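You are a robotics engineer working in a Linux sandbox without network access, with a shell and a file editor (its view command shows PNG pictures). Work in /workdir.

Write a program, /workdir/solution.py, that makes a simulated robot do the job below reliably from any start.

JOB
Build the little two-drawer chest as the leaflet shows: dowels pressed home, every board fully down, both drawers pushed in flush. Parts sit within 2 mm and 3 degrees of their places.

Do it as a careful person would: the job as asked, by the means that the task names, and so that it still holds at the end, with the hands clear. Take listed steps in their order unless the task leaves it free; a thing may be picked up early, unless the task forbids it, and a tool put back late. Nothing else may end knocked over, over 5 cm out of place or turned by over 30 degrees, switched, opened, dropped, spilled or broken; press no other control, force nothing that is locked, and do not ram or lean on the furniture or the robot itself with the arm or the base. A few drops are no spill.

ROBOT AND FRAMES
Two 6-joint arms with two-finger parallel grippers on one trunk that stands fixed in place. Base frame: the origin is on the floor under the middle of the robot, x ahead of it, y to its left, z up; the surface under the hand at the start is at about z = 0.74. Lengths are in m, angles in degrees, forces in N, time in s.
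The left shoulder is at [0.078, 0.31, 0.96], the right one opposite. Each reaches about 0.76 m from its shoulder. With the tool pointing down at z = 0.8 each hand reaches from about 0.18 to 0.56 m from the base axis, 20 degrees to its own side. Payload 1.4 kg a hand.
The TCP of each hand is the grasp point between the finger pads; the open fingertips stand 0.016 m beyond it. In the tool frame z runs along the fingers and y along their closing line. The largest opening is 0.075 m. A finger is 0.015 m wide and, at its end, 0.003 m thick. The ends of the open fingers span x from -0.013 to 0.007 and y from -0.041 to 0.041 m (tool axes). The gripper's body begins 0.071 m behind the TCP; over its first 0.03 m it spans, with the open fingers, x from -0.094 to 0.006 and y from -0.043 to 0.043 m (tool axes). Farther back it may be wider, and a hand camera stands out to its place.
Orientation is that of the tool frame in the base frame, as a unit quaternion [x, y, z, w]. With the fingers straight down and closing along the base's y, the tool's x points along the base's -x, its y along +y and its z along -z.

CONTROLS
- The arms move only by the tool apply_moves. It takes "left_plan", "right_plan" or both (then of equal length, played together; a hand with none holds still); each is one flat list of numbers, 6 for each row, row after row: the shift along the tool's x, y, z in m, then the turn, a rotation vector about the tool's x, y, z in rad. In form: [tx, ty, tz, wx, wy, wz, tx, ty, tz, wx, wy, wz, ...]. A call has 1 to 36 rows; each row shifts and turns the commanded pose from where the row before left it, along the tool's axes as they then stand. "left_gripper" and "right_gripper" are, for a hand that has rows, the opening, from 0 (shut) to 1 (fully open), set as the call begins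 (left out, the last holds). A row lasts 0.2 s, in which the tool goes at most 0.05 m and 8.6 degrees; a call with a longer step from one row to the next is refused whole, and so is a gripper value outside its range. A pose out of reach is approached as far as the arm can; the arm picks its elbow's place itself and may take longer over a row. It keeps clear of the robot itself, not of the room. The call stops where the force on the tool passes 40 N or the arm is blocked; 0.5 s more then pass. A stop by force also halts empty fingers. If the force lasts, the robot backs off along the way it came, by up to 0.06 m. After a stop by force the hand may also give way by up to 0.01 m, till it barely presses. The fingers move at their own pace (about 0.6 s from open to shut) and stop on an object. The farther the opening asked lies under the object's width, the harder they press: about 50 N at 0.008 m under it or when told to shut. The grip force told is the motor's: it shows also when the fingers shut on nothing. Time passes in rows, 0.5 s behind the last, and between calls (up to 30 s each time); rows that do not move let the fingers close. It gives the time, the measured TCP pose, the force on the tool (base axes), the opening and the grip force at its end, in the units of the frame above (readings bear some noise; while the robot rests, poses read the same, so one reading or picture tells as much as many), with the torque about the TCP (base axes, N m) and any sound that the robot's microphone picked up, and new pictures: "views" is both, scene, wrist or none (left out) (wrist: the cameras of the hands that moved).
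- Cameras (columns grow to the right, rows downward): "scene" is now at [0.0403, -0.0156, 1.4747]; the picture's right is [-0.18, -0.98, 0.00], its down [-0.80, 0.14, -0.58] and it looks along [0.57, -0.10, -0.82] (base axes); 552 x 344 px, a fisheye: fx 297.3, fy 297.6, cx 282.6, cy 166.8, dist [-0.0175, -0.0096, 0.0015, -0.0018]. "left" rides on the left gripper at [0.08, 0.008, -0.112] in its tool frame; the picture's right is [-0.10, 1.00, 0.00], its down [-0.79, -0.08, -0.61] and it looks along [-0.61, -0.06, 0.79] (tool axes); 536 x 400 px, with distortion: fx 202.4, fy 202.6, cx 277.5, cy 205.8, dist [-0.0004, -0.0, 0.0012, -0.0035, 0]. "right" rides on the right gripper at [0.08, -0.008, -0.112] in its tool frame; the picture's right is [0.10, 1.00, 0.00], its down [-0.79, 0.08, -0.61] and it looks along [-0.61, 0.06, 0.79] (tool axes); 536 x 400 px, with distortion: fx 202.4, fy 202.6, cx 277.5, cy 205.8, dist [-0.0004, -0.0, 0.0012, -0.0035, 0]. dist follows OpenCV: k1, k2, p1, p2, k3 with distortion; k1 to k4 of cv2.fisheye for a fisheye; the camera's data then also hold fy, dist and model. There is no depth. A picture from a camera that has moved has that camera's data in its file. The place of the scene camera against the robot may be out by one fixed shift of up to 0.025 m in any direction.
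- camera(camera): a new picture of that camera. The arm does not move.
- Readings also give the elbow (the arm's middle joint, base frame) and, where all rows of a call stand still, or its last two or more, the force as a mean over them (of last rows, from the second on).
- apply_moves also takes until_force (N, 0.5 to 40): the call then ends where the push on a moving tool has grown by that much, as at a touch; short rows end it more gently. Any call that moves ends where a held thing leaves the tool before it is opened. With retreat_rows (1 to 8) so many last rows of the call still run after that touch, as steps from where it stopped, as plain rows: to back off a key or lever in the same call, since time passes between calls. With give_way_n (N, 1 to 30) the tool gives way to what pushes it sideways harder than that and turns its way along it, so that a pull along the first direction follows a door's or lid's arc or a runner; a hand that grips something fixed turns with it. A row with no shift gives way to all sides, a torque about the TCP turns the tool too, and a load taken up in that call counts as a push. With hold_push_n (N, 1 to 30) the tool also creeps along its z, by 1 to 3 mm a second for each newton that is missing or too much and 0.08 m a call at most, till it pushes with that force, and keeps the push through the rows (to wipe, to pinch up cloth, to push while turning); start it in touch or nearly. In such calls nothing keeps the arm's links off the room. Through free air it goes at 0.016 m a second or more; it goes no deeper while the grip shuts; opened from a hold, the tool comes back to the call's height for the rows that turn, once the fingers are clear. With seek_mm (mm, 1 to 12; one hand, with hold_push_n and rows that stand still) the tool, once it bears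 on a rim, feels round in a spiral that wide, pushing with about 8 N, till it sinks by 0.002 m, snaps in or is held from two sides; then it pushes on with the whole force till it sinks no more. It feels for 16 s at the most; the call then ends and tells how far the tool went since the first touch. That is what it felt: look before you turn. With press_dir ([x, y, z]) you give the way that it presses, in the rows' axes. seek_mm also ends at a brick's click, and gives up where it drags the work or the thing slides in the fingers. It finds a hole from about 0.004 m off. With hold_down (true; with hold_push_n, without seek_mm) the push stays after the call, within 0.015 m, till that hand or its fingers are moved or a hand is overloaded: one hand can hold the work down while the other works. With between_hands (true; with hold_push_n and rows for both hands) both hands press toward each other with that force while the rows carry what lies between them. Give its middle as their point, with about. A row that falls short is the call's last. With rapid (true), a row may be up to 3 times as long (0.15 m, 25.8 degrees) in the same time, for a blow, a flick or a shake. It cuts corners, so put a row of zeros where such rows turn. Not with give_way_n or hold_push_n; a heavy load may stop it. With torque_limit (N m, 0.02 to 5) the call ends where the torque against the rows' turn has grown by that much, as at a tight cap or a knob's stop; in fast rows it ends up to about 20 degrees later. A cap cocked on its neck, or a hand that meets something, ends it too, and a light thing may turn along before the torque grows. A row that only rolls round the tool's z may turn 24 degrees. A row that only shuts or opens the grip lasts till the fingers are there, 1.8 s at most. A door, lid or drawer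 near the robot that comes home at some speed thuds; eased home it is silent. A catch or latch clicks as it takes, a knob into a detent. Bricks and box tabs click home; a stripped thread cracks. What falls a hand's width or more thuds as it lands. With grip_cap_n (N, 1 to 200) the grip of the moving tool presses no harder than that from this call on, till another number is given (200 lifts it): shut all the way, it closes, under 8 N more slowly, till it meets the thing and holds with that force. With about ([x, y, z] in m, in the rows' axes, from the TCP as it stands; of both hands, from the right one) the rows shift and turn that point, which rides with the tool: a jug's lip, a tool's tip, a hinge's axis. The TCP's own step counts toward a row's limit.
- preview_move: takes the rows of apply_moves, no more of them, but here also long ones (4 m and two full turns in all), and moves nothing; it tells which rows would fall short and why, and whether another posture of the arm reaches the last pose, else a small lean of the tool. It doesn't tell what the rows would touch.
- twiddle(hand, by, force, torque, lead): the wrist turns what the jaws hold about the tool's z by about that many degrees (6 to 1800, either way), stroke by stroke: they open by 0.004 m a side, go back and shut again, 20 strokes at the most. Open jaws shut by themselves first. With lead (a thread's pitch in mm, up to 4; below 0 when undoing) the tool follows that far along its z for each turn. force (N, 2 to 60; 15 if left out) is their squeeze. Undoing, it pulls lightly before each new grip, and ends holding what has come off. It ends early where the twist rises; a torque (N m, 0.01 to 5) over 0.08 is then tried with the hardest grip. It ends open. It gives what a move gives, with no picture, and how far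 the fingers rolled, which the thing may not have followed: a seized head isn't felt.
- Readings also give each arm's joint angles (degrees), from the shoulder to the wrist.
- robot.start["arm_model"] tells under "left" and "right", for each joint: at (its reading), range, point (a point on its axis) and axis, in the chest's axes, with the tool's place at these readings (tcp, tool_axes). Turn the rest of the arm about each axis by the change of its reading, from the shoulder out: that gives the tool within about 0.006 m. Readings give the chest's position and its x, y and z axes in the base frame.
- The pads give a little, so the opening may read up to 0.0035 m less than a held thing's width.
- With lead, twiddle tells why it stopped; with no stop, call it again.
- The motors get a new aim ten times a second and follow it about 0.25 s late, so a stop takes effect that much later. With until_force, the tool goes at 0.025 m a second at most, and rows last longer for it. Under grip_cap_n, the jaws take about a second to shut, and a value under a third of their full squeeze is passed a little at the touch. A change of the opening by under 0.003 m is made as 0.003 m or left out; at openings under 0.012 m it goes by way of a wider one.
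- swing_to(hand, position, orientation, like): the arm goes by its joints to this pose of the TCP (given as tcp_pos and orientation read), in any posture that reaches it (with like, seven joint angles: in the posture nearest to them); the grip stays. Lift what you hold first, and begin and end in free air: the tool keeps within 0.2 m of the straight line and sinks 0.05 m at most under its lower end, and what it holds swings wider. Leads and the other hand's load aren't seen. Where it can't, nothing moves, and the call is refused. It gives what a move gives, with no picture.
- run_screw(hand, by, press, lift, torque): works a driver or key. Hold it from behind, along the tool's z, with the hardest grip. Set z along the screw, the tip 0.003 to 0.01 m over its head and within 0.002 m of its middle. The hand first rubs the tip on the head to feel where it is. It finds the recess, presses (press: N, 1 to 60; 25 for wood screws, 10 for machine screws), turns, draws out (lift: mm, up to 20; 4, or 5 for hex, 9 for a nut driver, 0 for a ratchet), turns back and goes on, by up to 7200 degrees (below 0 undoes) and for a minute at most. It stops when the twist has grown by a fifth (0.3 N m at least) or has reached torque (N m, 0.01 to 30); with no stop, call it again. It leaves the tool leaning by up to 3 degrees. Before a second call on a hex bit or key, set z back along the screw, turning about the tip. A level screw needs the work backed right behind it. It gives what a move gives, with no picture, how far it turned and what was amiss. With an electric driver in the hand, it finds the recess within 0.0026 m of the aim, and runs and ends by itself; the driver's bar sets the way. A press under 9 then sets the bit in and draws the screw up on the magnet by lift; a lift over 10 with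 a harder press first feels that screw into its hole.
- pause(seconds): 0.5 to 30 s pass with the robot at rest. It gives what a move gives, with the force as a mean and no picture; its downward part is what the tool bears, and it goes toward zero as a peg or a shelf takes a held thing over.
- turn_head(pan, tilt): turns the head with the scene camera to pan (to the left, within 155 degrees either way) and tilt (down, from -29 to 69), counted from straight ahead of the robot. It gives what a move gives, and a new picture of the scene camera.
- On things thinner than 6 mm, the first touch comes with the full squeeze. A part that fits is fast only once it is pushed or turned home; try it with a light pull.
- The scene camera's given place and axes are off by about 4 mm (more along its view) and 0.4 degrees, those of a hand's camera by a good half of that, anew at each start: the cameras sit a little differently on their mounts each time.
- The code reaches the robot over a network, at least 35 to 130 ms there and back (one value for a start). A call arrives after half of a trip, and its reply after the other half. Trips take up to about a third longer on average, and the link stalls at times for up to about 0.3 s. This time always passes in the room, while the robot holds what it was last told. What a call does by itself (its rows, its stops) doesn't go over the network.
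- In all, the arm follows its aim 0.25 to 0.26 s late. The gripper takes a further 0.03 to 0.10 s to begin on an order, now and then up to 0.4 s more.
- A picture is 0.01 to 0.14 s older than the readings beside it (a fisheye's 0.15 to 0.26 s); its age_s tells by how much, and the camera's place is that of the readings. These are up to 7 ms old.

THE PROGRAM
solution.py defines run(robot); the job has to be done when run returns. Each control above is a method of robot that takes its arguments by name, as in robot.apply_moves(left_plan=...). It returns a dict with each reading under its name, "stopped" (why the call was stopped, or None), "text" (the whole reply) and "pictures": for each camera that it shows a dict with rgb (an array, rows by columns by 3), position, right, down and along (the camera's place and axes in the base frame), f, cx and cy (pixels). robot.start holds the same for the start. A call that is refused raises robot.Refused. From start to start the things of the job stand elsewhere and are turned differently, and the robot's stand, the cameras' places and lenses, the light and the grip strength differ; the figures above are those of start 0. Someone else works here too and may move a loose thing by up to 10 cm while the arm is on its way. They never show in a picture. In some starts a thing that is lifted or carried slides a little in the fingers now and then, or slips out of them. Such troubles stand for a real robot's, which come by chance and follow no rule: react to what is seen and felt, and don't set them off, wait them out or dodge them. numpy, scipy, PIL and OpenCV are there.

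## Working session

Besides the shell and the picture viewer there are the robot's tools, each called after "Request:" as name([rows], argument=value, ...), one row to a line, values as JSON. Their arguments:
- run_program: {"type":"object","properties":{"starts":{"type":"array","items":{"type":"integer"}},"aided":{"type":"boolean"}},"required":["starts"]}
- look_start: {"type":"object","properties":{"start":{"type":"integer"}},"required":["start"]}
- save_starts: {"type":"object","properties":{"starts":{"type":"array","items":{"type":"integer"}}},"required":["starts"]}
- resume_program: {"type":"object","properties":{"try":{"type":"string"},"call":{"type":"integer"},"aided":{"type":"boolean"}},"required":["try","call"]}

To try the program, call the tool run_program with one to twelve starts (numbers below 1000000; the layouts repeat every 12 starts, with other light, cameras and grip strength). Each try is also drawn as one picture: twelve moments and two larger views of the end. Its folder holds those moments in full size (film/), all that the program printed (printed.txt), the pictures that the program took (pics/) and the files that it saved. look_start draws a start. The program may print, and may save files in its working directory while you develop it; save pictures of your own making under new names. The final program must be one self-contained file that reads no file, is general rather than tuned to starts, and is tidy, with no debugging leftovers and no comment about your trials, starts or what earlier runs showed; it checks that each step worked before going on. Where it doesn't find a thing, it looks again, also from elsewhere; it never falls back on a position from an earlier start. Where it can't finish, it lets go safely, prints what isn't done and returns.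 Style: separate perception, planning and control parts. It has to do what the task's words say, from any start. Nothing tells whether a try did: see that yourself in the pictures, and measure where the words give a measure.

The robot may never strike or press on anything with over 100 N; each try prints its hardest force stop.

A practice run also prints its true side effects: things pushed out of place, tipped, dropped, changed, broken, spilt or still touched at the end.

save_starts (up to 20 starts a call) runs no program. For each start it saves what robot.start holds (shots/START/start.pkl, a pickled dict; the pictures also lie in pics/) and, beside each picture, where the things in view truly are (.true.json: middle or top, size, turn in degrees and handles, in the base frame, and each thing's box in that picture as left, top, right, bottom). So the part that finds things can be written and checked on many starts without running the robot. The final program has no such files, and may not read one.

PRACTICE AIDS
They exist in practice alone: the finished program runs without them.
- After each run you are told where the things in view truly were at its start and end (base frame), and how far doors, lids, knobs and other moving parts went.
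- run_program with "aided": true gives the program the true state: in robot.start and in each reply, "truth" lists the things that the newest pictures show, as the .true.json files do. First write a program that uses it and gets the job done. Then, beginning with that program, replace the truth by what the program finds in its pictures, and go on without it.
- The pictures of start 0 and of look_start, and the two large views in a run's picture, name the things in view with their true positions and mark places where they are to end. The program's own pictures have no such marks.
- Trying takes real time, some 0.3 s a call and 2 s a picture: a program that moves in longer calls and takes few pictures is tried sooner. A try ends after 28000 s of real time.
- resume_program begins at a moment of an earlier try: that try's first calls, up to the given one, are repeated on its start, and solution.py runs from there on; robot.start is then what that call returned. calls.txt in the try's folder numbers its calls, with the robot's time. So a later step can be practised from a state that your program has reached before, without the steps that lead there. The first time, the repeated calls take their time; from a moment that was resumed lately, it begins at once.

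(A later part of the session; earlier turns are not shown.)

```bash
cd /workdir; cat src/k_board.py src/l_dowels.py
```

```text
# ======================================================================================
# The job: handling parts, and bringing the work within reach
# ======================================================================================

UP = np.array([0, 0, 1.0])
IN_HAND = spread(1.2, 0.3, 1.2, 0.5, 2, 0.4)


def drawer_places(spacing, turns):
    """Poses at which a drawer rests safely on the board."""
    return [pose((x, y, 0), rot_z(turn)) @ pose((-0.055, 0, 0)) for turn in turns
            for x in np.arange(-0.15, 0.151, spacing) for y in np.arange(-0.324, 0.325, spacing)]


class Bench:
    """Takes hold of parts and moves them about."""

    def __init__(self, survey):
        self.survey, self.rig, self.world, self.cal, self.plan = survey, survey.rig, survey.world, survey.cal, survey.plan

    def go(self, hand, tool, opening=None):
        """Takes a hand to a pose, with the other one out of its way."""
        if self.plan.near(hand, tool):
            self.rig.park(other(hand))
        self.rig.travel(hand, tool, opening)

    def line_up(self, hand, aim, gap, point=TIP_MIDDLE, way=UP, within=0.0008, turn=DEG):
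        """Brings a hand, under its camera's eye, to a gap short of the pose that the aim gives by the latest picture."""
        for _ in range(3):
            self.rig.settle(hand, shifted(aim(), gap * way), point, within, way=way, turn=turn)
            self.rig.look(hand)
            error = self.rig.error(hand, shifted(aim(), gap * way), point)
            if np.linalg.norm(error - 0.6 * (error @ way) * way) < 1.6 * within:
                break

    def grip(self, hand, *widths):
        """Shuts the fingers, and checks that they have stopped on something of one of these widths."""
        width = self.rig.set_fingers(hand, 0)
        if not any(max(wanted - 0.004, 0.001) < width < wanted + 0.0025 for wanted in widths):
            raise Trouble(f'the {hand} fingers have missed their hold')
        return width

    def check_hold(self, part, doubt=IN_HAND):
        """Measures how a part sits in the fingers."""
        part.doubt(doubt, self.rig.tool(part.hand))
        seen = self.rig.look(part.hand)[1]
        if self.rig.arms[part.hand].width < 0.001:
            raise Trouble(f'the {part.name} has slipped from the fingers')
        return part in seen

    def take(self, part, choice):
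        """Grips a wall of a part from above and lifts the part."""
        hand = choice.hand
        self.go(hand, raised(part.pose @ choice.tool, 0.05), choice.opening)
        if part not in self.rig.look(hand)[1]:
            raise Trouble(f'the {part.name} is not where it was')
        self.line_up(hand, lambda: part.pose @ choice.tool, 0.028, within=0.0012)
        self.rig.glide(hand, part.pose @ choice.tool)
        self.rig.settle(hand, part.pose @ choice.tool, within=0.0015, tries=2)
        self.rig.look(hand)
        self.grip(hand, choice.width)
        off = step_between(choice.tool, inverse(part.pose) @ self.rig.tool(hand))
        part.hand, part.grip = hand, inverse(choice.tool @ step_pose(off * [1, 0, 1, 0, 1, 0]))
        self.rig.rise(hand, 0.03)
        self.check_hold(part)

    def hover(self, part, place, gap, point=(0, 0, 0), way=UP, within=0.0008, turn=0.5 * DEG):
        """Brings a held part to a gap short of a place, and lines up a point of it."""
        self.line_up(part.hand, lambda: place @ inverse(part.grip), gap, apply(part.grip, point), way, within, turn)

    def bring(self, part, place):
        self.go(part.hand, place @ inverse(part.grip))
        self.check_hold(part)

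    def set_down(self, part, place):
        hand = part.hand
        self.bring(part, raised(place, 0.025))
        self.hover(part, place, 0.006, within=0.002, turn=DEG)
        self.rig.glide(hand, raised(place, -0.0015) @ inverse(part.grip), 0.003)
        self.rig.release(hand, self.rig.arms[hand].width + 0.012)
        part.pose = pose([*part.pose[:2, 3], place[2, 3]], rot_z(heading(part.pose)))
        part.doubt(spread(1.5, 1.5, 0.3, 0.3, 0.3, 1.5))
        self.rig.rise(hand, 0.04)
        self.rig.look(hand)

    def fetch(self, part, last_grips, goals, grips=None, stages=()):
        """Takes up a part so that it can go through its goals, and sets it down for a new grip where that is needed."""
        for _ in range(4):
            choice, stage = self.plan.transfer(part, last_grips, goals, grips or last_grips, stages)
            if not choice:
                break
            self.take(part, choice)
            if stage is None:
                return
            self.set_down(part, stage)
        raise Trouble(f'no hand can bring the {part.name} to its place')

    def move_aside(self, part, grasp):
        """Moves a drawer or the loose top the least way that makes room for a grasp; tells if it could."""
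        if part is self.world.top:
            grips, places = TOP_GRIPS, [pose((x, y, 0.025)) for x in (-0.12, -0.1, -0.08) for y in np.arange(-0.04, 0.041, 0.01)]
        else:
            grips, places = DRAWER_GRIPS, drawer_places(0.012, heading(part.pose) + np.array([0, -20, 20, -45, 45]) * DEG)
        places.sort(key=lambda place: np.linalg.norm(step_between(part.pose, place) * [1, 1, 0, 0, 0, 0.06]))
        room = [make_hand(grasp.hand, grasp.opening, shifted(grasp.tool, (x, y, 0))) for x in (-0.006, 0.006) for y in (-0.006, 0.006)]
        for place in itertools.islice(self.plan.vacant(part, places, room), 8):
            choice = self.plan.either(grips, [part.pose, place], [part])
            if choice.score > -5:
                self.take(part, choice)
                self.set_down(part, place)
                return True
        return False

    def push_down(self, point, force):
        """Presses on a point with the shut fingers."""
        choice = self.plan.either(touches(point + 0.008 * UP, -UP), [np.eye(4)])
        if not choice:
            raise Trouble('no hand can press there')
        self.go(choice.hand, raised(choice.tool, 0.015), 0.0)
        self.line_up(choice.hand, lambda: choice.tool, -0.003, within=0.0015)
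        snapped = self.rig.press(choice.hand, force, rows=20)
        self.rig.relax(choice.hand)
        self.rig.rise(choice.hand, 0.035)
        return snapped, choice.hand

    def take_handle(self, hand, moved):
        for _ in range(3):
            choice = self.plan.handle(hand, moved)
            if not choice:
                raise Trouble(f'the {hand} hand finds no hold on the work board')
            self.go(hand, raised(choice.tool, 0.05 if hand == 'right' else 0.075), choice.opening)
            self.survey.update_dowels(self.rig.look(hand)[0][0])
            if Space(self.plan.things()).leeway(choice.tool, choice.opening) > 0.002:
                break
        self.rig.settle(hand, raised(choice.tool, 0.05 if hand == 'right' else 0.075), within=0.002)
        self.line_up(hand, lambda: choice.tool, 0.014, within=0.0012)
        self.rig.glide(hand, choice.tool)
        self.grip(hand, choice.width)
        return choice.opening

    def slide_board(self, goal):
        """Slides the work board with both hands to a pose in the base frame."""
        start = self.cal.board()
        moved = inverse(start) @ goal
        openings = {hand: self.take_handle(hand, moved) for hand in HANDS}
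        first = {hand: self.rig.tool(hand) for hand in HANDS}
        way = unit(moved[:3, 3])
        try:
            for stride in range(10):
                gaps = {hand: apply(moved, first[hand][:3, 3]) - self.rig.tool(hand)[:3, 3] for hand in HANDS}
                left_over = max(gap @ way for gap in gaps.values())
                if left_over < 0.005:
                    break
                rest = max(left_over - 0.05, 0)
                self.rig.follow({hand: self.rig.course(hand, shifted(moved @ first[hand], -rest * way), force=way * 4 * (stride == 0))
                                 for hand in HANDS}, 0.006)
        finally:
            self.rig.relax(*HANDS)
            before, after = (np.array([tools[hand][:3, 3] * [1, 1, 0] for hand in HANDS])
                             for tools in (first, {hand: self.rig.tool(hand) for hand in HANDS}))
            R = rot_z(np.diff([np.arctan2(*(ends[0] - ends[1])[1::-1]) for ends in (before, after)])[0])
            self.survey.shift_board(start @ pose(after.mean(axis=0) - R @ before.mean(axis=0), R), 4 * MM, 0.7 * DEG)
            self.world.dowels = [dowel for dowel in self.world.dowels if dowel.home]
            for hand in HANDS:
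                self.rig.release(hand, openings[hand])
            for hand in HANDS:
                self.rig.rise(hand, 0.09, 0.012)
            for hand in HANDS:
                self.rig.look(hand)


# ======================================================================================
# The job: the dowels
# ======================================================================================

DEEP, SHALLOW = 0.0155, 0.0105
DOWEL_SINKS = 0.011
DOWEL_IN_HAND = spread(1.5, 0.3, 1.5, 1.5, 5, 1.5)


def hole_mouth(hole):
    return np.array([*hole, PLINTH_TOP]) * MM


class Dowelling:
    """Picks up the dowels, stands them up by passing them from hand to hand, and presses them into the plinth."""

    def __init__(self, bench):
        self.bench, self.survey, self.rig, self.world, self.plan = bench, bench.survey, bench.rig, bench.world, bench.plan
        self.empty = list(HOLES)
        self.misses = []

    def ease_at(self, hand, hole):
        """How easily a hand presses a dowel into a hole, and how far it leans for that."""
        options = [(standing_grips(hole_mouth(hole) + [0, 0, 0.01], DEEP, [lean]), lean) for lean in (12, 18, 24)]
        return max((self.plan.ease(hand, grips.tools).max() - (lean - 12) / 5, lean * DEG) for grips, lean in options)

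    def holes_of(self, hand):
        """The empty holes that a hand serves about as well as the other one; those it serves far better come first."""
        lead = {hole: max(self.ease_at(hand, hole)[0], -20) - max(self.ease_at(other(hand), hole)[0], -20) for hole in self.empty}
        return sorted((hole for hole in self.empty if lead[hole] > -1), key=lambda hole: -lead[hole])

    def advance(self):
        """Does the next thing toward one more dowel in the plinth."""
        dowel = next((dowel for dowel in self.world.dowels if dowel.hand), None)
        if dowel is None:
            return self.take_next()
        holes, overlap = self.holes_of(dowel.hand), self.overlap(dowel)
        if holes and dowel.grip[2, 2] > 0.8 and 0.0115 < overlap < 0.019:
            self.insert(dowel, holes[0])
        elif abs(dowel.grip[1, 2]) > 0.5 or overlap > 0.016 or not self.hand_over(dowel):
            self.lay_out(dowel)

    @staticmethod
    def overlap(dowel):
        """How much of a held dowel's length is not clear of the fingers, counted from its held end."""
        along = np.arange(-0.015, 0.0151, 0.0005)
        points = apply(dowel.grip, along[:, None] * UP) * [1, 0, 1]
        between = Solids([make_hand('', 0, np.eye(4))]).distance(points) < 0.0002
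        return along[between].max(initial=-0.015) + 0.015

    def way_to_take(self, hand, dowel, squeeze, ignore=()):
        if stands(dowel):
            grips = standing_grips(dowel.pose[:3, 3], *((DEEP, (12, 20, 28)) if self.holes_of(hand) else (SHALLOW, (36, 28))))
        elif squeeze:
            return self.plan.squeeze(hand, dowel, ignore)
        else:
            grips = free_end_grips(dowel.pose)
        return self.plan.choose(hand, grips, [np.eye(4)], [dowel, *ignore])

    def choose_dowel(self, ignore=()):
        """The worth of the loose dowel that is best taken next, the dowel, the way to take it, and whether that is a mere squeeze."""
        serves = {hand: bool(self.holes_of(hand)) for hand in HANDS}
        best = (-np.inf, None, Choice(), False)
        for squeeze in (False, True):
            for dowel, hand in itertools.product(self.world.loose_dowels(), HANDS):
                if squeeze and (best[0] > -3.5 or stands(dowel)):
                    continue
                choice = self.way_to_take(hand, dowel, squeeze, ignore)
                direct = serves[hand] if stands(dowel) else serves[other(hand)]
                worth = choice.score - 2.5 * squeeze - 1.5 * (not direct and not squeeze) + 2 * stands(dowel) - 2 * self.missed(dowel)
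                best = max(best, (worth, dowel, choice, squeeze), key=lambda option: option[0])
        return best

    def missed(self, dowel):
        return sum(np.linalg.norm(dowel.pose[:3, 3] - miss) < 0.012 for miss in self.misses)

    def take_next(self):
        """Takes the handiest loose dowel; if none is handy, looks for more or nudges one."""
        if not self.world.loose_dowels():
            self.survey.find_dowels(len(self.empty))
        worth, dowel, choice, squeeze = self.choose_dowel()
        if worth < -6 and len(self.world.loose_dowels()) < len(self.empty):
            self.survey.find_dowels(len(self.empty), views=5)
            worth, dowel, choice, squeeze = self.choose_dowel()
        if worth < -6 and self.clear_way(worth):
            return None
        if worth < -6:
            pushes = [(self.plan.nudge(hand, loose), loose) for loose in self.world.loose_dowels() for hand in HANDS if not stands(loose)]
            push, loose = max(pushes, key=lambda pair: pair[0].score - 2 * self.missed(pair[1]), default=(Choice(), None))
            if push and push.score - 2 * self.missed(loose) > worth - 1:
                return self.nudge(loose, push)
        if not choice:
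            self.world.dowels = [dowel for dowel in self.world.dowels if dowel.home]
            raise Trouble('no loose dowel can be taken')
        return self.pick(dowel, choice, squeeze)

    def clear_way(self, worth):
        """Moves a drawer or the top aside if that makes a dowel much easier to take, and tells if it did."""
        for part in [*self.world.drawers, self.world.top]:
            if Solids([part]).distance(np.array([dowel.pose[:3, 3] for dowel in self.world.loose_dowels()] + [9 * UP]), 0.1).min() < 0.07:
                better, _, choice, _ = self.choose_dowel([part])
                if better > max(worth + 2, -7) and self.bench.move_aside(part, choice):
                    return True
        return False

    def approach(self, dowel, choice, replan):
        """Brings a hand over a dowel and looks; tells the choice as it stands then, or None if the dowel is gone."""
        planned = dowel.pose
        self.misses.append(planned[:3, 3])
        self.bench.go(choice.hand, raised(choice.tool, 0.04), choice.opening)
        dowel.cov = dowel.cov + spread(1.5, 1.5, 1.5, 3, 3, 0) * (not stands(dowel))
        known = list(self.world.dowels)
        self.survey.update_dowels(self.rig.look(choice.hand)[0][0], np.repeat(planned[:2, 3], 2) + [-0.07, 0.07, -0.07, 0.07])
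        if dowel not in self.world.dowels:
            return None
        if self.world.dowels != known or np.linalg.norm(step_between(planned, dowel.pose)[:5] * [1, 1, 1, 0.015, 0.015]) > 0.002:
            choice = replan()
            if choice.score < -9:
                return None
            self.bench.go(choice.hand, raised(choice.tool, 0.04), choice.opening)
        return choice

    def nudge(self, dowel, push):
        push = self.approach(dowel, push, lambda: self.plan.nudge(push.hand, dowel))
        if push:
            stroke = unit(push.tool[:3, 0] * [1, 1, 0]) * (NUDGE + 0.006)
            self.bench.line_up(push.hand, lambda: push.tool, 0.012, within=0.0012)
            self.rig.glide(push.hand, push.tool, 0.005)
            self.rig.glide(push.hand, shifted(push.tool, stroke), 0.004)
            self.world.dowels.remove(dowel)
            self.rig.rise(push.hand, 0.035)
            self.survey.find_dowels(len(self.world.loose_dowels()) + 1, dowel.pose[:3, 3] + stroke, 4)

    def pick(self, dowel, choice, squeeze):
        hand = choice.hand
        choice = self.approach(dowel, choice, lambda: self.way_to_take(hand, dowel, squeeze))
        if not choice:
            return
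        planned = dowel.pose

        def aim():
            return shifted(choice.tool, (dowel.pose - planned)[:3, 3] * [1, 1, stands(dowel)])

        self.bench.line_up(hand, aim, 0.019 if stands(dowel) else 0.011)
        self.rig.glide(hand, raised(aim(), 0 if stands(dowel) else -0.0015), 0.005)
        self.world.dowels.remove(dowel)
        self.clamp(hand, dowel)
        self.world.dowels.append(dowel)
        hole = next((hole for hole in self.empty if np.linalg.norm(hole_mouth(hole)[:2] - planned[:2, 3]) < 0.004), None)
        if hole and stands(dowel):
            self.drive(dowel, hole)
        else:
            self.rig.rise(hand, 0.04)
            self.check_hold(dowel)

    def clamp(self, hand, dowel):
        width, tool = self.bench.grip(hand, 0.008, 0.03), self.rig.tool(hand)
        grip = inverse(tool) @ dowel.pose
        if abs(grip[1, 2]) > 0.5:
            grip[:3, 2] = np.cross([0, 1, 0], tool[2, :3])
        dowel.hand, dowel.grip = hand, clamped(grip, width > 0.02)
        dowel.pose = tool @ dowel.grip

    def check_hold(self, dowel):
        return self.bench.check_hold(dowel, DOWEL_IN_HAND)

    def lay_out(self, dowel):
        """Lays a held dowel on the loose top, where there is room to take it by one end."""
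        hand = dowel.hand
        picker = other(hand) if not self.holes_of(other(hand)) else hand
        axis = dowel.pose[:3, 2]
        level = rot_about(np.cross(axis, unit(axis * [1, 1, 0]))) @ dowel.pose[:3, :3]
        places = [self.world.top.pose @ pose((x, y, 0.019), rot_z(turn) @ level) for x in (-0.03, -0.01, 0.01)
                  for y in np.arange(-0.09, 0.1, 0.03) for turn in np.arange(0, 360, 15) * DEG]
        tools = np.array(places) @ inverse(dowel.grip)
        tools[:, 2, 3] += np.maximum(places[0][2, 3] - 0.004 - apply(tools, TIP_CORNERS)[..., 2].min(axis=1), 0)
        opening = self.rig.arms[hand].width + 0.01
        scores = self.plan.ease(hand, tools) + safety(Space(self.plan.things()).leeway(raised(tools, 0.005), opening) - 0.003)
        picks, space = np.array([free_end_grips(place).tools for place in places]), Space(self.plan.things())
        scores = scores[:, None] + self.plan.ease(picker, picks)
        hopeful = scores > scores.max() - 5
        # The dowel may come to rest a little off its place.
        scores[hopeful] += safety(space.leeway(picks[hopeful], 0.018) - 0.005)
        scores = np.where(hopeful, scores, -np.inf).max(axis=1)
        i = scores.argmax()
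        if scores[i] < -14:
            raise Trouble('there is no room to lay the dowel down')
        self.bench.go(hand, raised(tools[i], 0.03))
        self.rig.look(hand)
        self.rig.settle(hand, raised(tools[i], 0.008), within=0.002)
        self.rig.glide(hand, raised(tools[i], -0.001), 0.004)
        self.rig.release(hand, opening)
        dowel.pose = pose([*dowel.pose[:2, 3], places[i][2, 3]], places[i][:3, :3])
        dowel.doubt(spread(3, 3, 0.4, 1, 1, 8))
        self.rig.rise(hand, 0.035)
        self.rig.look(hand)

    def hand_over(self, dowel):
        giver, taker = dowel.hand, other(dowel.hand)
        holes = self.holes_of(taker)
        leans, overlap = ([self.ease_at(taker, holes[0])[1]], DEEP) if holes else ([50 * DEG, 75 * DEG], SHALLOW)
        meeting = self.plan.meeting(dowel, leans, overlap)
        if meeting is None:
            return False
        giving, taking, lean = meeting
        self.bench.go(giver, giving)
        self.check_hold(dowel)
        self.rig.travel(taker, shifted(taking, 0.05 * dowel.pose[:3, 2]), 0.02)
        wanted = axial_grip(lean, min(overlap, 0.028 - self.overlap(dowel)))

        def aim():
            options = spun(dowel.pose @ FLIP, 360) @ inverse(wanted)
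            return options[np.argmax(np.sum(options[:, :3, :3] * taking[:3, :3], axis=(1, 2)))]

        for gap in (0.032, overlap + 0.004, overlap + 0.004):
            self.rig.look(*HANDS)
            self.rig.settle(taker, shifted(aim(), gap * dowel.pose[:3, 2]), way=dowel.pose[:3, 2])
        self.rig.glide(taker, aim(), 0.005)
        self.rig.settle(taker, aim(), within=0.0012, tries=2, way=np.zeros(3))
        self.rig.look(*HANDS)
        self.clamp(taker, dowel)
        dowel.doubt(DOWEL_IN_HAND / 2, self.rig.tool(taker))
        self.rig.set_fingers(giver, 0.02)
        self.rig.glide(giver, self.rig.tool(giver) @ pose((0, 0, -0.04)))
        self.rig.look(*HANDS)
        self.rig.park(giver)
        self.check_hold(dowel)
        return True

    def insert(self, dowel, hole):
        hand, mouth = dowel.hand, hole_mouth(hole)
        grips = Grips(0.01, [(tool, 0) for tool in spun(pose(mouth + DOWEL_END) @ FLIP, 48) @ inverse(dowel.grip)])
        grips.merits = -np.abs(self.plan.cal.joints(hand, grips.tools)[:, 4]) * 6
        choice = self.plan.choose(hand, grips, [np.eye(4)])
        if not choice:
            raise Trouble(f'the {hand} hand does not reach the hole')
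        self.bench.go(hand, raised(choice.tool, 0.025))
        self.check_hold(dowel)
        foot = apply(dowel.grip, DOWEL_END)
        self.bench.line_up(hand, lambda: plumb(choice.tool, dowel.grip, mouth), 0.004, foot)
        snapped = self.rig.press(hand, 22, seek_mm=6)
        if not snapped and apply(dowel.pose, DOWEL_END)[2] > mouth[2] - 0.005:
            self.rig.rise(hand, 0.012)
            raise Trouble('the dowel has not found its hole')
        self.drive(dowel, hole, snapped)

    def drive(self, dowel, hole, snapped=False):
        """Presses a dowel that is in its hole home, lets go, and measures how far it stands out."""
        hand, home = dowel.hand, pose(hole_mouth(hole) + DOWEL_END - DOWEL_SINKS * UP)
        snapped = snapped or self.rig.press(hand, 28, rows=15)
        self.rig.relax(hand)
        self.rig.release(hand, 0.02)
        dowel.pose = raised(home, 0 if snapped else 0.002)
        dowel.doubt(spread(0.3, 0.3, 0.5 if snapped else 3, 0.5, 0.5, 0.5))
        self.rig.rise(hand, 0.035)
        seen = dowel in self.rig.look(hand)[1]
        if not seen and not snapped:
            self.world.dowels.remove(dowel)
            self.survey.find_dowels(len(self.world.loose_dowels()) + 1, home[:3, 3], 3)
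        elif dowel.pose[2, 3] < home[2, 3] + (0.002 if snapped else 0.001):
            self.empty.remove(hole)
            dowel.home, dowel.pose = True, home
```

```bash
cd /workdir; cat src/m_carcass.py src/n_drawers.py src/z_job.py
```

```text
# ======================================================================================
# The job: partition, sides, back and top
# ======================================================================================

BACK_PLACES = [pose((0.142, 0, PLINTH_TOP * MM), rot_z(turn * DEG)) for turn in (-90, 90)]
TOP_PLACE = pose(np.array([PLINTH_X, 0, PLINTH_TOP + 75]) * MM)
SEATED = spread(0.5, 0.5, 2, 0.6, 1.2, 0.4)


class Carcass:
    """Puts up the boards of the chest."""

    def __init__(self, bench):
        self.bench, self.survey, self.rig, self.world, self.plan = bench, bench.survey, bench.rig, bench.world, bench.plan

    def stand(self, upright):
        """Stands the partition or a side on its two dowels."""
        goal = pose(np.array([PLINTH_X, UPRIGHTS[upright.name][2], PLINTH_TOP]) * MM)
        if not upright.hand and not upright.mounted:
            stages = [self.world.top.pose @ pose((-0.01, y, 0.015), rot_z(turn * DEG))
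                      for y in (-0.06, -0.03, 0, 0.03, 0.06) for turn in range(-135, 136, 15)]
            self.bench.fetch(upright, UPRIGHT_GRIPS, [goal], stages=stages)
        if upright.hand:
            self.mount(upright, goal, 0.019)
        self.seat(upright, goal, [(-0.056, 0, 0.075), (0.044, 0, 0.075)])

    def fit_back(self):
        """Slides the back down the grooves of the sides."""
        back = self.world.back
        if not back.hand and not back.mounted:
            goal = max(BACK_PLACES, key=lambda goal: self.back_grip(goal).score)
            self.bench.fetch(back, BACK_GRIPS, [raised(goal, 0.085), goal])
        goal = max(BACK_PLACES, key=lambda goal: self.plan.ease(back.hand, goal @ inverse(back.grip)) if back.hand
                   else goal[:3, 0] @ back.pose[:3, 0])
        if back.hand:
            self.thread(back, goal)
        self.seat(back, goal, [(-0.07, 0, 0.0735), (0.07, 0, 0.0735)])

    def back_grip(self, goal):
        return self.plan.either(BACK_GRIPS, [self.world.back.pose, raised(goal, 0.085), goal], [self.world.back])

    def thread(self, back, goal):
        """Sets the held back on the sides, behind their grooves, draws it forward until it drops in, and lowers it."""
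        hand, landing = back.hand, shifted(goal, (0.004, 0, 0.075))
        self.bench.bring(back, raised(landing, 0.025))
        self.bench.hover(back, landing, 0.005)
        self.rig.glide(hand, raised(landing, -0.004) @ inverse(back.grip), 0.003)
        self.rig.shove(hand, (-0.018, 0, 0), 0.001)
        self.rig.relax(hand)
        self.rig.glide(hand, raised(goal, 0.062) @ inverse(back.grip), 0.003)
        if back.pose[2, 3] > goal[2, 3] + 0.067:
            self.rig.relax(hand)
            self.rig.rise(hand, 0.02)
            raise Trouble('the back has not found its grooves')
        for height in (0.045, 0.025, 0.008):
            self.rig.glide(hand, raised(goal, height) @ inverse(back.grip), 0.004)
            if back.pose[2, 3] > goal[2, 3] + height + 0.006:
                break
        self.rig.press(hand, 8, rows=20)
        self.leave(back, goal, 0.075)

    def cap(self):
        """Puts the top on the six pins."""
        top, goal = self.world.top, TOP_PLACE
        if not top.hand and not top.mounted:
            self.bench.fetch(top, TOP_GRIPS, [raised(goal, 0.012), goal])
        if top.hand:
            self.mount(top, goal, 0.0097)
        self.seat(top, goal, [(-0.006, y, 0.015) for y in (-0.12, 0, 0.12)])

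    def mount(self, part, goal, pegs):
        """Lowers a held board onto pegs that stand out so far, and presses it down."""
        hand = part.hand
        self.bench.bring(part, raised(goal, pegs + 0.02))
        self.bench.hover(part, goal, pegs + 0.003, turn=0.4 * DEG)
        self.rig.press(hand, 25, seek_mm=5)
        if part.pose[2, 3] > goal[2, 3] + pegs - 0.005:
            self.rig.relax(hand)
            self.rig.rise(hand, 0.012)
            raise Trouble(f'the {part.name} has not found its pegs')
        self.leave(part, goal, pegs)

    def leave(self, part, goal, guided):
        """Lets go of a board that is guided over so long a way to its goal, and looks at it."""
        hand = part.hand
        self.rig.relax(hand)
        self.rig.release(hand, self.rig.arms[hand].width + 0.012)
        part.mounted, part.pose = True, raised(goal, np.clip(part.pose[2, 3] - goal[2, 3], 0, guided))
        part.doubt(SEATED)
        self.rig.rise(hand, 0.04)
        self.rig.look(hand)

    def seat(self, part, goal, points):
        """Measures a mounted board, and presses on those of some points that are still high."""
        for _ in range(2 * len(points)):
            heights = (apply(part.pose, points) - apply(goal, points))[:, 2]
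            if heights.max() < 0.0008:
                part.home, part.pose = True, goal
                return
            hand = self.bench.push_down(apply(part.pose, points[heights.argmax()]), 28)[1]
            part.doubt(SEATED)
            self.rig.look(hand)
        raise Trouble(f'the {part.name} does not go fully down')


# ======================================================================================
# The job: the drawers
# ======================================================================================

CHEST_FRONT, BAY_Y, BAY_HALF = 0.0175, 0.06375, 0.0557
# A drawer's way into its bay, over the rail in front: x and z of its front's lower edge, and its dip in degrees.
DRAWER_WAY = [(-110, 28, 2), (-90, 28, 2), (-68, 28, 2), (-44, 27, 2), (-36, 18.5, 0.5), (-14, 17.5, 0)]
DRAWER_REAR = (0.119, 0, 0.03)
AHEAD = np.array([1.0, 0, 0])


def way_in(bay):
    return [pose((x * MM, bay, z * MM), rot_y(dip * DEG)) for x, z, dip in DRAWER_WAY]


def flush(bay):
    return pose((CHEST_FRONT, bay, PLINTH_TOP * MM))


class Drawers:
    """Slides the drawers into the chest and pushes them flush."""

    def __init__(self, bench):
        self.bench, self.survey, self.rig, self.world, self.plan = bench, bench.survey, bench.rig, bench.world, bench.plan
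        self.empty = [-BAY_Y, BAY_Y]
        self.bay = None

    def advance(self):
        """Does the next thing toward one more drawer in its bay."""
        drawers = [drawer for drawer in self.world.drawers if not drawer.home]
        drawer = next((drawer for drawer in drawers if drawer.hand or drawer.mounted), None)
        if drawer is None:
            self.take_next(drawers)
        elif drawer.hand:
            self.slide_in(drawer)
        else:
            self.close(drawer)

    def take_next(self, drawers):
        if not drawers:
            raise Trouble('a drawer is missing')

        def worth(pair):
            drawer, bay = pair
            direct = self.plan.either(FRONT_GRIPS, [drawer.pose, *way_in(bay)[::5]], [drawer]).score
            return max(direct, self.plan.either(DRAWER_GRIPS, [drawer.pose], [drawer]).score / 3 - 5)

        drawer, self.bay = max(itertools.product(drawers, self.empty), key=worth)
        stages = drawer_places(0.03, np.arange(-90, 91, 30) * DEG)
        self.bench.fetch(drawer, FRONT_GRIPS, way_in(self.bay)[::5], DRAWER_GRIPS, stages)

    def slide_in(self, drawer):
        hand, way = drawer.hand, way_in(self.bay)
        self.bench.bring(drawer, shifted(way[0], (-0.008, 0, 0.02)))
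        self.bench.hover(drawer, way[0], 0, DRAWER_REAR, AHEAD, 0.001, 0.6 * DEG)
        for place in way[1:]:
            self.rig.glide(hand, place @ inverse(drawer.grip), 0.004)
            if drawer.pose[0, 3] < place[0, 3] - 0.008:
                self.rig.glide(hand, way[0] @ inverse(drawer.grip), 0.004)
                raise Trouble('the drawer has caught on its way in')
        self.rig.relax(hand)
        self.rig.release(hand, self.rig.arms[hand].width + 0.008)
        drawer.mounted, drawer.pose = True, pose((drawer.pose[0, 3], self.bay, PLINTH_TOP * MM))
        drawer.doubt(spread(3, 0.7, 0.4, 0.3, 0.3, 0.7))
        self.rig.rise(hand, 0.045)
        self.rig.look(hand)

    def close(self, drawer):
        """Pushes on the drawer's edge that stands out most, until the fingers meet the board beside it."""
        edges = np.array([[0, side * BAY_HALF, 0.045] for side in (-1, 1)])
        proud = CHEST_FRONT - apply(drawer.pose, edges)[:, 0]
        if abs(proud.mean()) < 0.001:
            drawer.home = True
            self.empty.remove(self.bay)
            return
        points = apply(flush(self.bay), edges)
        places = [pose(-gap * AHEAD) for gap in (0.008, proud.max() + 0.01)]
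        choices = [self.plan.either(front_touches(point), places, [drawer]) for point in points]
        choice = choices[np.argmax([choice.score + 2000 * out for choice, out in zip(choices, proud)])]
        if not choice:
            raise Trouble('no hand can push the drawer')
        hand = choice.hand
        self.bench.go(hand, shifted(choice.tool, (-proud.max() - 0.015, 0, 0.01)), 0.0)
        self.bench.line_up(hand, lambda: choice.tool, proud.max() + 0.008, way=-AHEAD, within=0.0012)
        if proud.max() > 0.008:
            self.rig.glide(hand, shifted(choice.tool, -0.005 * AHEAD), 0.004)
            self.rig.settle(hand, shifted(choice.tool, -0.004 * AHEAD), within=0.0012, tries=2, way=AHEAD)
        self.rig.glide(hand, choice.tool, 0.002, force=3 * AHEAD)
        self.rig.relax(hand)
        self.rig.glide(hand, shifted(choice.tool, (-0.025, 0, 0.02)))
        drawer.pose = flush(self.bay)
        drawer.doubt(spread(3, 0.7, 0.4, 0.3, 0.3, 0.7))
        if drawer not in self.rig.look(hand)[1]:
            raise Trouble('the drawer does not show in its bay')


# ======================================================================================
# The job as a whole
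# ======================================================================================

WORK_DISTANCE, LONGEST_PULL = 0.37, 0.17


class Job:
    def __init__(self, robot):
        self.world = World()
        self.rig = Rig(robot, self.world)
        self.survey = Survey(self.rig)
        self.bench = Bench(self.survey)
        self.dowelling, self.carcass, self.drawers = Dowelling(self.bench), Carcass(self.bench), Drawers(self.bench)
        self.origin = None

    def persist(self, step, done, setbacks=6, rounds=12):
        """Repeats a step until it is done, and sets things straight after each trouble."""
        for _ in range(rounds):
            if done():
                return
            try:
                step()
            except Trouble:
                setbacks -= 1
                if setbacks < 0:
                    raise
                self.recover()
        if not done():
            raise Trouble('the step makes no headway')

    def recover(self):
        """Frees the hands, and finds out what has become of their loads."""
        for hand in HANDS:
            arm, load = self.rig.arms[hand], self.world.load(hand)
            self.rig.relax(hand)
            if load and arm.width < 0.001:
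                load.hand = None
                if load in self.world.dowels:
                    self.world.dowels.remove(load)
            if not self.world.load(hand):
                self.rig.set_fingers(hand, min(arm.width + 0.01, FULL_OPENING))
            if self.rig.plan.space(hand).clearance(self.rig.tool(hand), arm.width) < 0.015:
                self.rig.rise(hand, 0.035)

    def slide_toward(self, goal):
        """Slides the work board as far toward a pose as the hands' holds allow."""
        here = self.rig.cal.board()
        distance = np.linalg.norm((goal - here)[:3, 3])
        for length in np.arange(distance, 0.012, -0.008):
            place = blend(here, goal, length / distance)
            if all(self.rig.plan.handle(hand, inverse(here) @ place).score > -4 for hand in HANDS):
                return self.bench.slide_board(place)
        return None

    def draw_board_near(self):
        self.origin = self.rig.cal.board() if self.origin is None else self.origin
        self.slide_toward(shifted(self.origin, [-min(self.origin[0, 3] - WORK_DISTANCE, LONGEST_PULL), 0, 0]))

    def set_dowels(self):
        self.persist(self.dowelling.advance, lambda: not self.dowelling.empty, 14, 90)

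    def stand_uprights(self):
        for upright in self.world.uprights:
            self.persist(lambda: self.carcass.stand(upright), lambda: upright.home)

    def fit_back(self):
        if max(self.carcass.back_grip(goal).score for goal in BACK_PLACES) < -4:
            self.draw_board_near()
        self.persist(self.carcass.fit_back, lambda: self.world.back.home)

    def put_top_on(self):
        self.persist(self.carcass.cap, lambda: self.world.top.home)

    def slide_drawers_in(self):
        self.persist(self.drawers.advance, lambda: not self.drawers.empty, 8, 30)

    def put_board_back(self):
        self.persist(lambda: self.slide_toward(self.origin), lambda: np.linalg.norm((self.rig.cal.board() - self.origin)[:2, 3]) < 0.025, 3, 4)
        self.rig.park(*HANDS)
```

```bash
cd /workdir; sed -n 1,32p src/h_planner.py; cat dev/mock.py dev/mk_all.sh dev/mk.sh dev/y3.py dev/hooks.py dev/dbg.py dev/ed.py; cat dev/t35.py
```

```text
# ======================================================================================
# Planning: room to move, routes, grasps, meetings of the hands, and views
# ======================================================================================

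class Space:
    """Tells how far a hand, with what it carries, stays from some obstacles."""

    BOXES = make_hand('', 0, None).boxes
    HAND = np.vstack([surface(lo, hi, min(0.005 + 0.2 * (TIP - hi[2]), 0.017)) for lo, hi, _ in BOXES])
    OPENS = np.vstack([np.tile([0, np.sign(lo[1] + hi[1]) / 2, 0], (len(surface(lo, hi, min(0.005 + 0.2 * (TIP - hi[2]), 0.017))), 1))
                       for lo, hi, _ in BOXES])

    def __init__(self, obstacles, load=None):
        self.solids = Solids(obstacles)
        self.points, self.opens = self.HAND, self.OPENS
        self.margin = 0.03 * (TIP - self.HAND[:, 2])
        if load:
            carried = apply(load.grip, load.shell())
            self.points, self.opens = np.vstack([self.points, carried]), np.vstack([self.opens, 0 * carried])
            self.margin = np.r_[self.margin, np.zeros(len(carried))]

    def cloud(self, tools, opening):
        return apply(tools, self.points + np.asarray(opening)[..., None, None] * self.opens)

    def clearance(self, tools, opening, far=0.035):
        return (self.solids.distance(self.cloud(tools, opening), far) - self.margin).min(axis=-1)

    def leeway(self, tools, opening):
        """How far off sideways a hand may be when it comes down to these poses."""
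        lower = np.zeros(self.margin.shape + (3,))
# usage: python3 dev/mock.py layouts... : runs solution.py (dev build) against a kinematic stand-in
import sys,os,pickle
exec(compile(open('/workdir/solution.py').read(),'/workdir/solution.py','exec'))
LAY=pickle.load(open('/tmp/lay.pkl','rb'))
class Mock:
    class Refused(Exception): pass
    def __init__(s,st):
        s.B,s.T,A,s.seats=LAY[st]; s.q={h:A[h]['q'] for h in HANDS}; s.w={h:0.075 for h in HANDS}; s.t=0; s.shut=0.006; s.sink=0.012
        s.start=s.reply(); s.start['pictures']={h:s.pic(h) for h in HANDS}
    def pic(s,h):
        T=forward(s.q[h],h)@s.seats[h]
        return dict(rgb=np.zeros((400,536,3),np.uint8),f=202,cx=277,cy=205,position=T[:3,3],right=T[:3,0],down=T[:3,1],along=T[:3,2])
    def reply(s):
        r={'t':s.t,'stopped':None,'truth':[]}
        for h in HANDS:
            pl,_,T=chain(s.q[h],h); q=s.q[h]/DEG; sd=-1 if h=='left' else 1
            r.update({h+'_tcp_pos':T[:3,3],h+'_orientation':Rotation.from_matrix(T[:3,:3]).as_quat(),h+'_elbow':pl[2],h+'_width':s.w[h],h+'_wrist_force':[0,0,0],
              h+'_joint angles':[sd*q[0],q[1],0,q[2],q[3],sd*q[4]+90,sd*q[5]]})
        return r
    def apply_moves(s,**k):
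        out={}
        for h in HANDS:
            if h+'_plan' in k:
                rows=np.reshape(k[h+'_plan'],(-1,6)); T=forward(s.q[h],h)
                assert 1<=len(rows)<=36 and np.all(np.isfinite(rows)),rows
                if np.linalg.norm(rows[:,:3],axis=1).max()>0.05 or np.linalg.norm(rows[:,3:],axis=1).max()>8.6*DEG: raise s.Refused('long row')
                if 'hold_push_n' in k: rows=np.vstack([rows,np.r_[np.array(k['press_dir'])*s.sink,0,0,0]]); out['heard']='snap'
                for row in rows:
                    T=T@step_pose(row); q=backward(T,h)
                    if joint_room(q)<-4.5*DEG or apply(T,np.array([[.1,y,-.138] for y in (-.022,.022)]))[:,0].min()<0.155 and 0.1<abs(T[1,3])<0.45: out[h+' hand out of reach']=str(q/DEG); break
                    s.q[h]=q
                if h+'_gripper' in k: s.w[h]=k[h+'_gripper']*0.075 or s.shut
        s.t+=0.2*len(rows)+0.6; return {**s.reply(),**out}
    def swing_to(s,**k): s.t+=0.8; return s.reply()
    def pause(s,seconds): s.t+=seconds; return s.reply()
def m_begin(sv):
    r=P.robot; w=sv.world; sv.cal.set_board(r.B,0,0); w.room=make_room(r.B[0,3])
    sv.rig.follow({h:np.linspace(sv.rig.arms[h].q,parked(h),8)[1:] for h in HANDS},0.04)
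    for t in r.T:
        if 'drawer' in t['name']: w.drawers.append(make_drawer(inverse(r.B)@pose([*t['centre'][:2],0.749],rot_z((t['yaw']+90)*DEG))@pose([-0.0495,0,0])))
def m_find(sv,*a,**k):
    r=P.robot
    for t in r.T:
        if 'dowel' in t['name'] and not t.get('given'):
            t['given']=1; T=pose(t['centre'],rot_z((t['yaw']+90)*DEG)@rot_y(np.pi/2*(t['tilt']>45))); table=t['foot_top_z'][0]<0.747
            T[2,3]=0.744 if table else 0.753 if t['tilt']>45 else T[2,3]
            sv.world.dowels.append(make_dowel(inverse(sv.cal.board() if table else r.B)@T))
def m_look(rig,*hands):
    rig.hold_still(*hands); return [None],rig.world.parts()
def m_grip(b,hand,*widths): 
    P.robot.shut=widths[0]-0.001
    if len(widths)==2:
        T=b.rig.tool(hand); d=min(b.world.dowels,key=lambda d:np.linalg.norm(d.pose[:3,3]-T[:3,3]))
        if abs(d.pose[:3,2]@T[:3,1])>0.9: P.robot.shut=0.028
def m_nudged(dw,r,d,push):
    d.pose=shifted(d.pose,NUDGE*unit(push.tool[:3,0]*[1,1,0]))
    if d not in dw.world.dowels: dw.world.dowels.append(d)
wrap(Dowelling,'nudge',m_nudged); wrap(Carcass,'mount',before=lambda s,p,g,pegs:setattr(P.robot,'sink',pegs+0.003))
wrap(Carcass,'thread',before=lambda s,*a:setattr(P.robot,'sink',0.008))
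wrap(Carcass,'seat',before=lambda s,p,g,*a:setattr(p,'pose',g))
after_look=lambda *a:None
Survey.begin=m_begin; Survey.find_dowels=m_find; Survey.update_dowels=lambda *a:None; Rig.look=m_look; wrap(Bench,'grip',before=m_grip)
if os.path.exists('/workdir/dev/mock2.py'): exec(open('/workdir/dev/mock2.py').read())
keep=lambda *a:None; true_board=lambda:P.robot.B
for st in map(int,sys.argv[1:]):
    sys.stdout.flush()
    if os.fork()==0:
        os.makedirs(f'/tmp/mock{st}',exist_ok=True); os.chdir(f'/tmp/mock{st}'); os.system('rm -f log.txt'); print('layout',st,end=': ')
        run(Mock(st)); sys.stdout.flush(); os._exit(0)
    os.wait()
#!/bin/bash
cd /workdir; dev/mk.sh dev/y3.py; (timeout 570 python3 dev/mock.py 0 1 2 3 4 5 > /tmp/m1.txt 2>&1 & timeout 570 python3 dev/mock.py 6 7 8 9 10 11 > /tmp/m2.txt 2>&1; wait); cat /tmp/m1.txt /tmp/m2.txt | grep -v '^ \|^$' | sed 's/draw_board_near/near/;s/set_dowels/dow/;s/stand_uprights/up/;s/slide_drawers_in/drw/;s/put_//g' | cut -c1-200
#!/bin/bash
# usage: mk.sh files... : dev build of solution.py
cd /workdir; cat src/[a-z]_*.py dev/dbg.py dev/probe.py dev/hooks.py "$@" > solution.py; python3 -m py_compile solution.py
def run(robot): stages(robot,['draw_board_near','set_dowels','stand_uprights','fit_back','put_top_on','slide_drawers_in','put_board_back'])
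def show(d): return mm(d.pose[:3,3])
def pose_txt(T): return mm(T[:3,3]),(rotvec(T[:3,:3])/DEG).round(1).tolist()
def hooks():
    for n in ('lay_out','hand_over','insert','drive'):
        wrap(Dowelling,n,before=lambda s,*a,n=n:say('==',n,*[(d.hand,mm(d.grip[:3,3]),d.grip[:3,2].round(2).tolist(),mm(s.overlap(d))) for d in a[:1]],*a[1:]))
    for n in ('pick','nudge'):
        wrap(Dowelling,n,before=lambda s,d,c,*a,n=n:say('==',n,show(d),true_of(d)[0],c.hand,round(c.score,1),*a,'known',len(s.world.loose_dowels()),'empty',len(s.empty)))
    wrap(Survey,'find_dowels',lambda s,r,*a,**k:say('dowels',[(show(d),true_of(d)[0]) for d in s.world.loose_dowels()]))
    wrap(Rig,'set_fingers',lambda s,r,h,o,**k:say('fingers',h[0],mm(o),mm(r),'tip',mm(apply(s.tool(h),TIP_MIDDLE))))
    wrap(Rig,'press',lambda s,r,h,*a,**k:say('press',h[0],a,r,s.arms[h].force,mm(apply(s.tool(h),TIP_MIDDLE)),[pose_txt(d.pose) for d in s.world.parts() if d.hand]))
    wrap(Bench,'take',before=lambda s,p,c:say('== take',p.name,pose_txt(p.pose),true_of(p),c.hand,round(c.score,1),mm(c.tool[:3,3]),c.tool[:3,2].round(2)))
    wrap(Bench,'set_down',before=lambda s,p,T:say('== set_down',p.name,pose_txt(T)))
    wrap(Bench,'hover',lambda s,r,p,*a,**k:say('hover',p.name,pose_txt(p.pose),true_of(p)))
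    wrap(Bench,'push_down',before=lambda s,p,f:say('== push_down',mm(p),f))
    wrap(Carcass,'seat',before=lambda s,p,*a:say('== seat',p.name,pose_txt(p.pose),true_of(p)))
    wrap(Bench,'move_aside',before=lambda s,p,g:say('== move_aside',p.name,pose_txt(p.pose)))
    wrap(Bench,'slide_board',lambda s,r,g:say('== slid',mm(g[:2,3]),mm(s.cal.board()[:2,3]),true_board() is not None and pose_txt(true_board())))
    wrap(Rig,'shove',lambda s,r,h,*a:say('shove',mm(a[0]),[pose_txt(d.pose) for d in s.world.parts() if d.hand]))
    wrap(Rig,'glide',lambda s,r,h,*a,**k:[say('glide',d.name,pose_txt(d.pose),s.arms[h].force) for d in s.world.parts() if d.hand==h and d.name in ('back','drawer') and len(a)>1 and a[1]<0.005])
    wrap(Drawers,'close',before=lambda s,p:say('== close',pose_txt(p.pose),true_of(p)))
    wrap(Job,'recover',before=lambda s:say('== recover'))
def stages(robot,names,ck=None):
    instrument(robot); hooks(); name=''
    try:
        job=load(ck) if ck else Job(P)
        if not ck: job.survey.begin()
        for name in names:
            (getattr(job,name) if isinstance(name,str) else lambda:name(job))(); name=getattr(name,'__name__',name); keep(job,name); print(name,P.n,round(P.t),end='; ')
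    except Exception: say(traceback.format_exc()); print('FAILED',name,traceback.format_exc()[-200:])
    finally: finish()
import pickle,sys,os,glob,time
np.set_printoptions(precision=4, suppress=True, linewidth=200)
def overlay(pic,sc=2,crop=None,txt=''):
    im=cv2.resize(np.clip(pic.rgb,0,255).astype(np.uint8)[...,::-1],None,fx=sc,fy=sc,interpolation=cv2.INTER_CUBIC)
    o=getattr(pic,'outline',None)
    if o is not None:
        for px,t in zip(o.pixels,o.trust):
            a,b=((px+0.5)*sc-0.5)*16; cv2.line(im,tuple(a.astype(int)),tuple(b.astype(int)),(0,255,0) if t>0.4 else (0,0,255),1,cv2.LINE_AA,4)
    if pic.hand: im=im[::-1,::-1].copy()
    if crop: x,y,w,h=[int(c*sc) for c in crop]; im=im[y:y+h,x:x+w].copy()
    cv2.putText(im,txt,(5,15),0,0.5,(0,255,255),1)
    return im
def montage(ims,cols,out='/tmp/a.png'):
    H=max(i.shape[0] for i in ims);W=max(i.shape[1] for i in ims)
    ims=[cv2.copyMakeBorder(i,0,H-i.shape[0],0,W-i.shape[1],0) for i in ims]
    while len(ims)%cols: ims.append(np.zeros_like(ims[0]))
    cv2.imwrite(out,np.vstack([np.hstack(ims[r:r+cols]) for r in range(0,len(ims),cols)]))
def truth_board(L):
    tb=[t for e in L for t in e[2].get('truth',[]) if 'plinth' in t['name']][0]
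    return pose([tb['centre'][0],tb['centre'][1],0.749],rot_z((tb['yaw']+90)*DEG))@pose([-0.085,0,0])
def load_log(run):
    L=pickle.load(open(f'runs/{run}/log.pkl','rb'))
    for c in ('left','right','scene'):
        files=sorted(glob.glob(f'runs/{run}/pics/*_{c}.png'),key=lambda f:int(os.path.basename(f).split('_')[0])); ps=[e[2]['pictures'][c] for e in L if c in e[2].get('pictures',{})]
        for p,f in zip(ps,files if len(files)==len(ps) else files[len(files)-len(ps):]): p['file']=f
    return L
def with_rgb(run,i,r):
    r=dict(r); r['pictures']={c:dict(p,rgb=cv2.imread(p['file'])[...,::-1]) for c,p in r.get('pictures',{}).items()}; return r
class Replay:
    def __init__(s,run): s.run=run; s.L=load_log(run); s.i=0; s.start=with_rgb(run,0,s.L[0][2])
    def __getattr__(s,name):
        def f(**k):
            s.i+=1; assert s.L[s.i][0]==name,(s.i,name,s.L[s.i][0]); return with_rgb(s.run,s.i,s.L[s.i][2])
        return f
def sub(f,a,b):
    f='/workdir/'+f; s=open(f).read(); assert a in s,(f,a); open(f,'w').write(s.replace(a,b,1))
def cut(f,a,b,new):
    f='/workdir/'+f; s=open(f).read(); i=s.index(a); j=s.index(b,i) if b else len(s); open(f,'w').write(s[:i]+new+s[j:])
import glob as _g
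for _f in _g.glob('/workdir/src/[a-z]_*.py'): globals()[_f.split('/')[-1][0].upper()]='src/'+_f.split('/')[-1]
exec(open('dev/env.py').read())
LAY=pickle.load(open('/tmp/lay.pkl','rb'))
G=wall_grips((-112,0,73),(112,0,73),18,3,tilts=(-24,-12,0,12,20,28,34,40))
for st in (6,10,8,0,3,1,5,2):
  B,T,A,seats=LAY[st]; out=[]
  for x in (0.375,0.39,0.41):
    B=B.copy(); B[0,3]=x
    cal=Calibration(seats); w=World(); w.room=make_room(x); cal.set_board(B,0,0); pl=Planner(w,cal,None)
    for u in w.uprights: u.pose=pose(np.array([85,UPRIGHTS[u.name][2],17])*MM)
    sp=Space(pl.things([w.back]))
    for hand in HANDS:
      best=(-1,0,0)
      for goal in BACK_PLACES:
        Ts=np.array([raised(goal,.095),goal]+[w.back.pose,raised(w.back.pose,.03)]*(hand=='left'))[:,None]@G.tools
        room=joint_room(cal.joints(hand,Ts)).min(axis=0); i=np.flatnonzero(room>0)
        if len(i):
            ok=sp.leeway(Ts[1:3][:,i],G.opening).min(axis=0)>0.002
            if ok.any():
                j=i[np.argmax(np.where(ok,room[i],-1))]; best=max(best,(round(room[j]/DEG),round(Ts[1,j][1,3]*1e3),round(np.degrees(np.arcsin(Ts[1,j][1,2])))))
      out.append(hand[0]+str(best))
    out.append('|')
  print(st,B[1,3].round(3),*out)
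```

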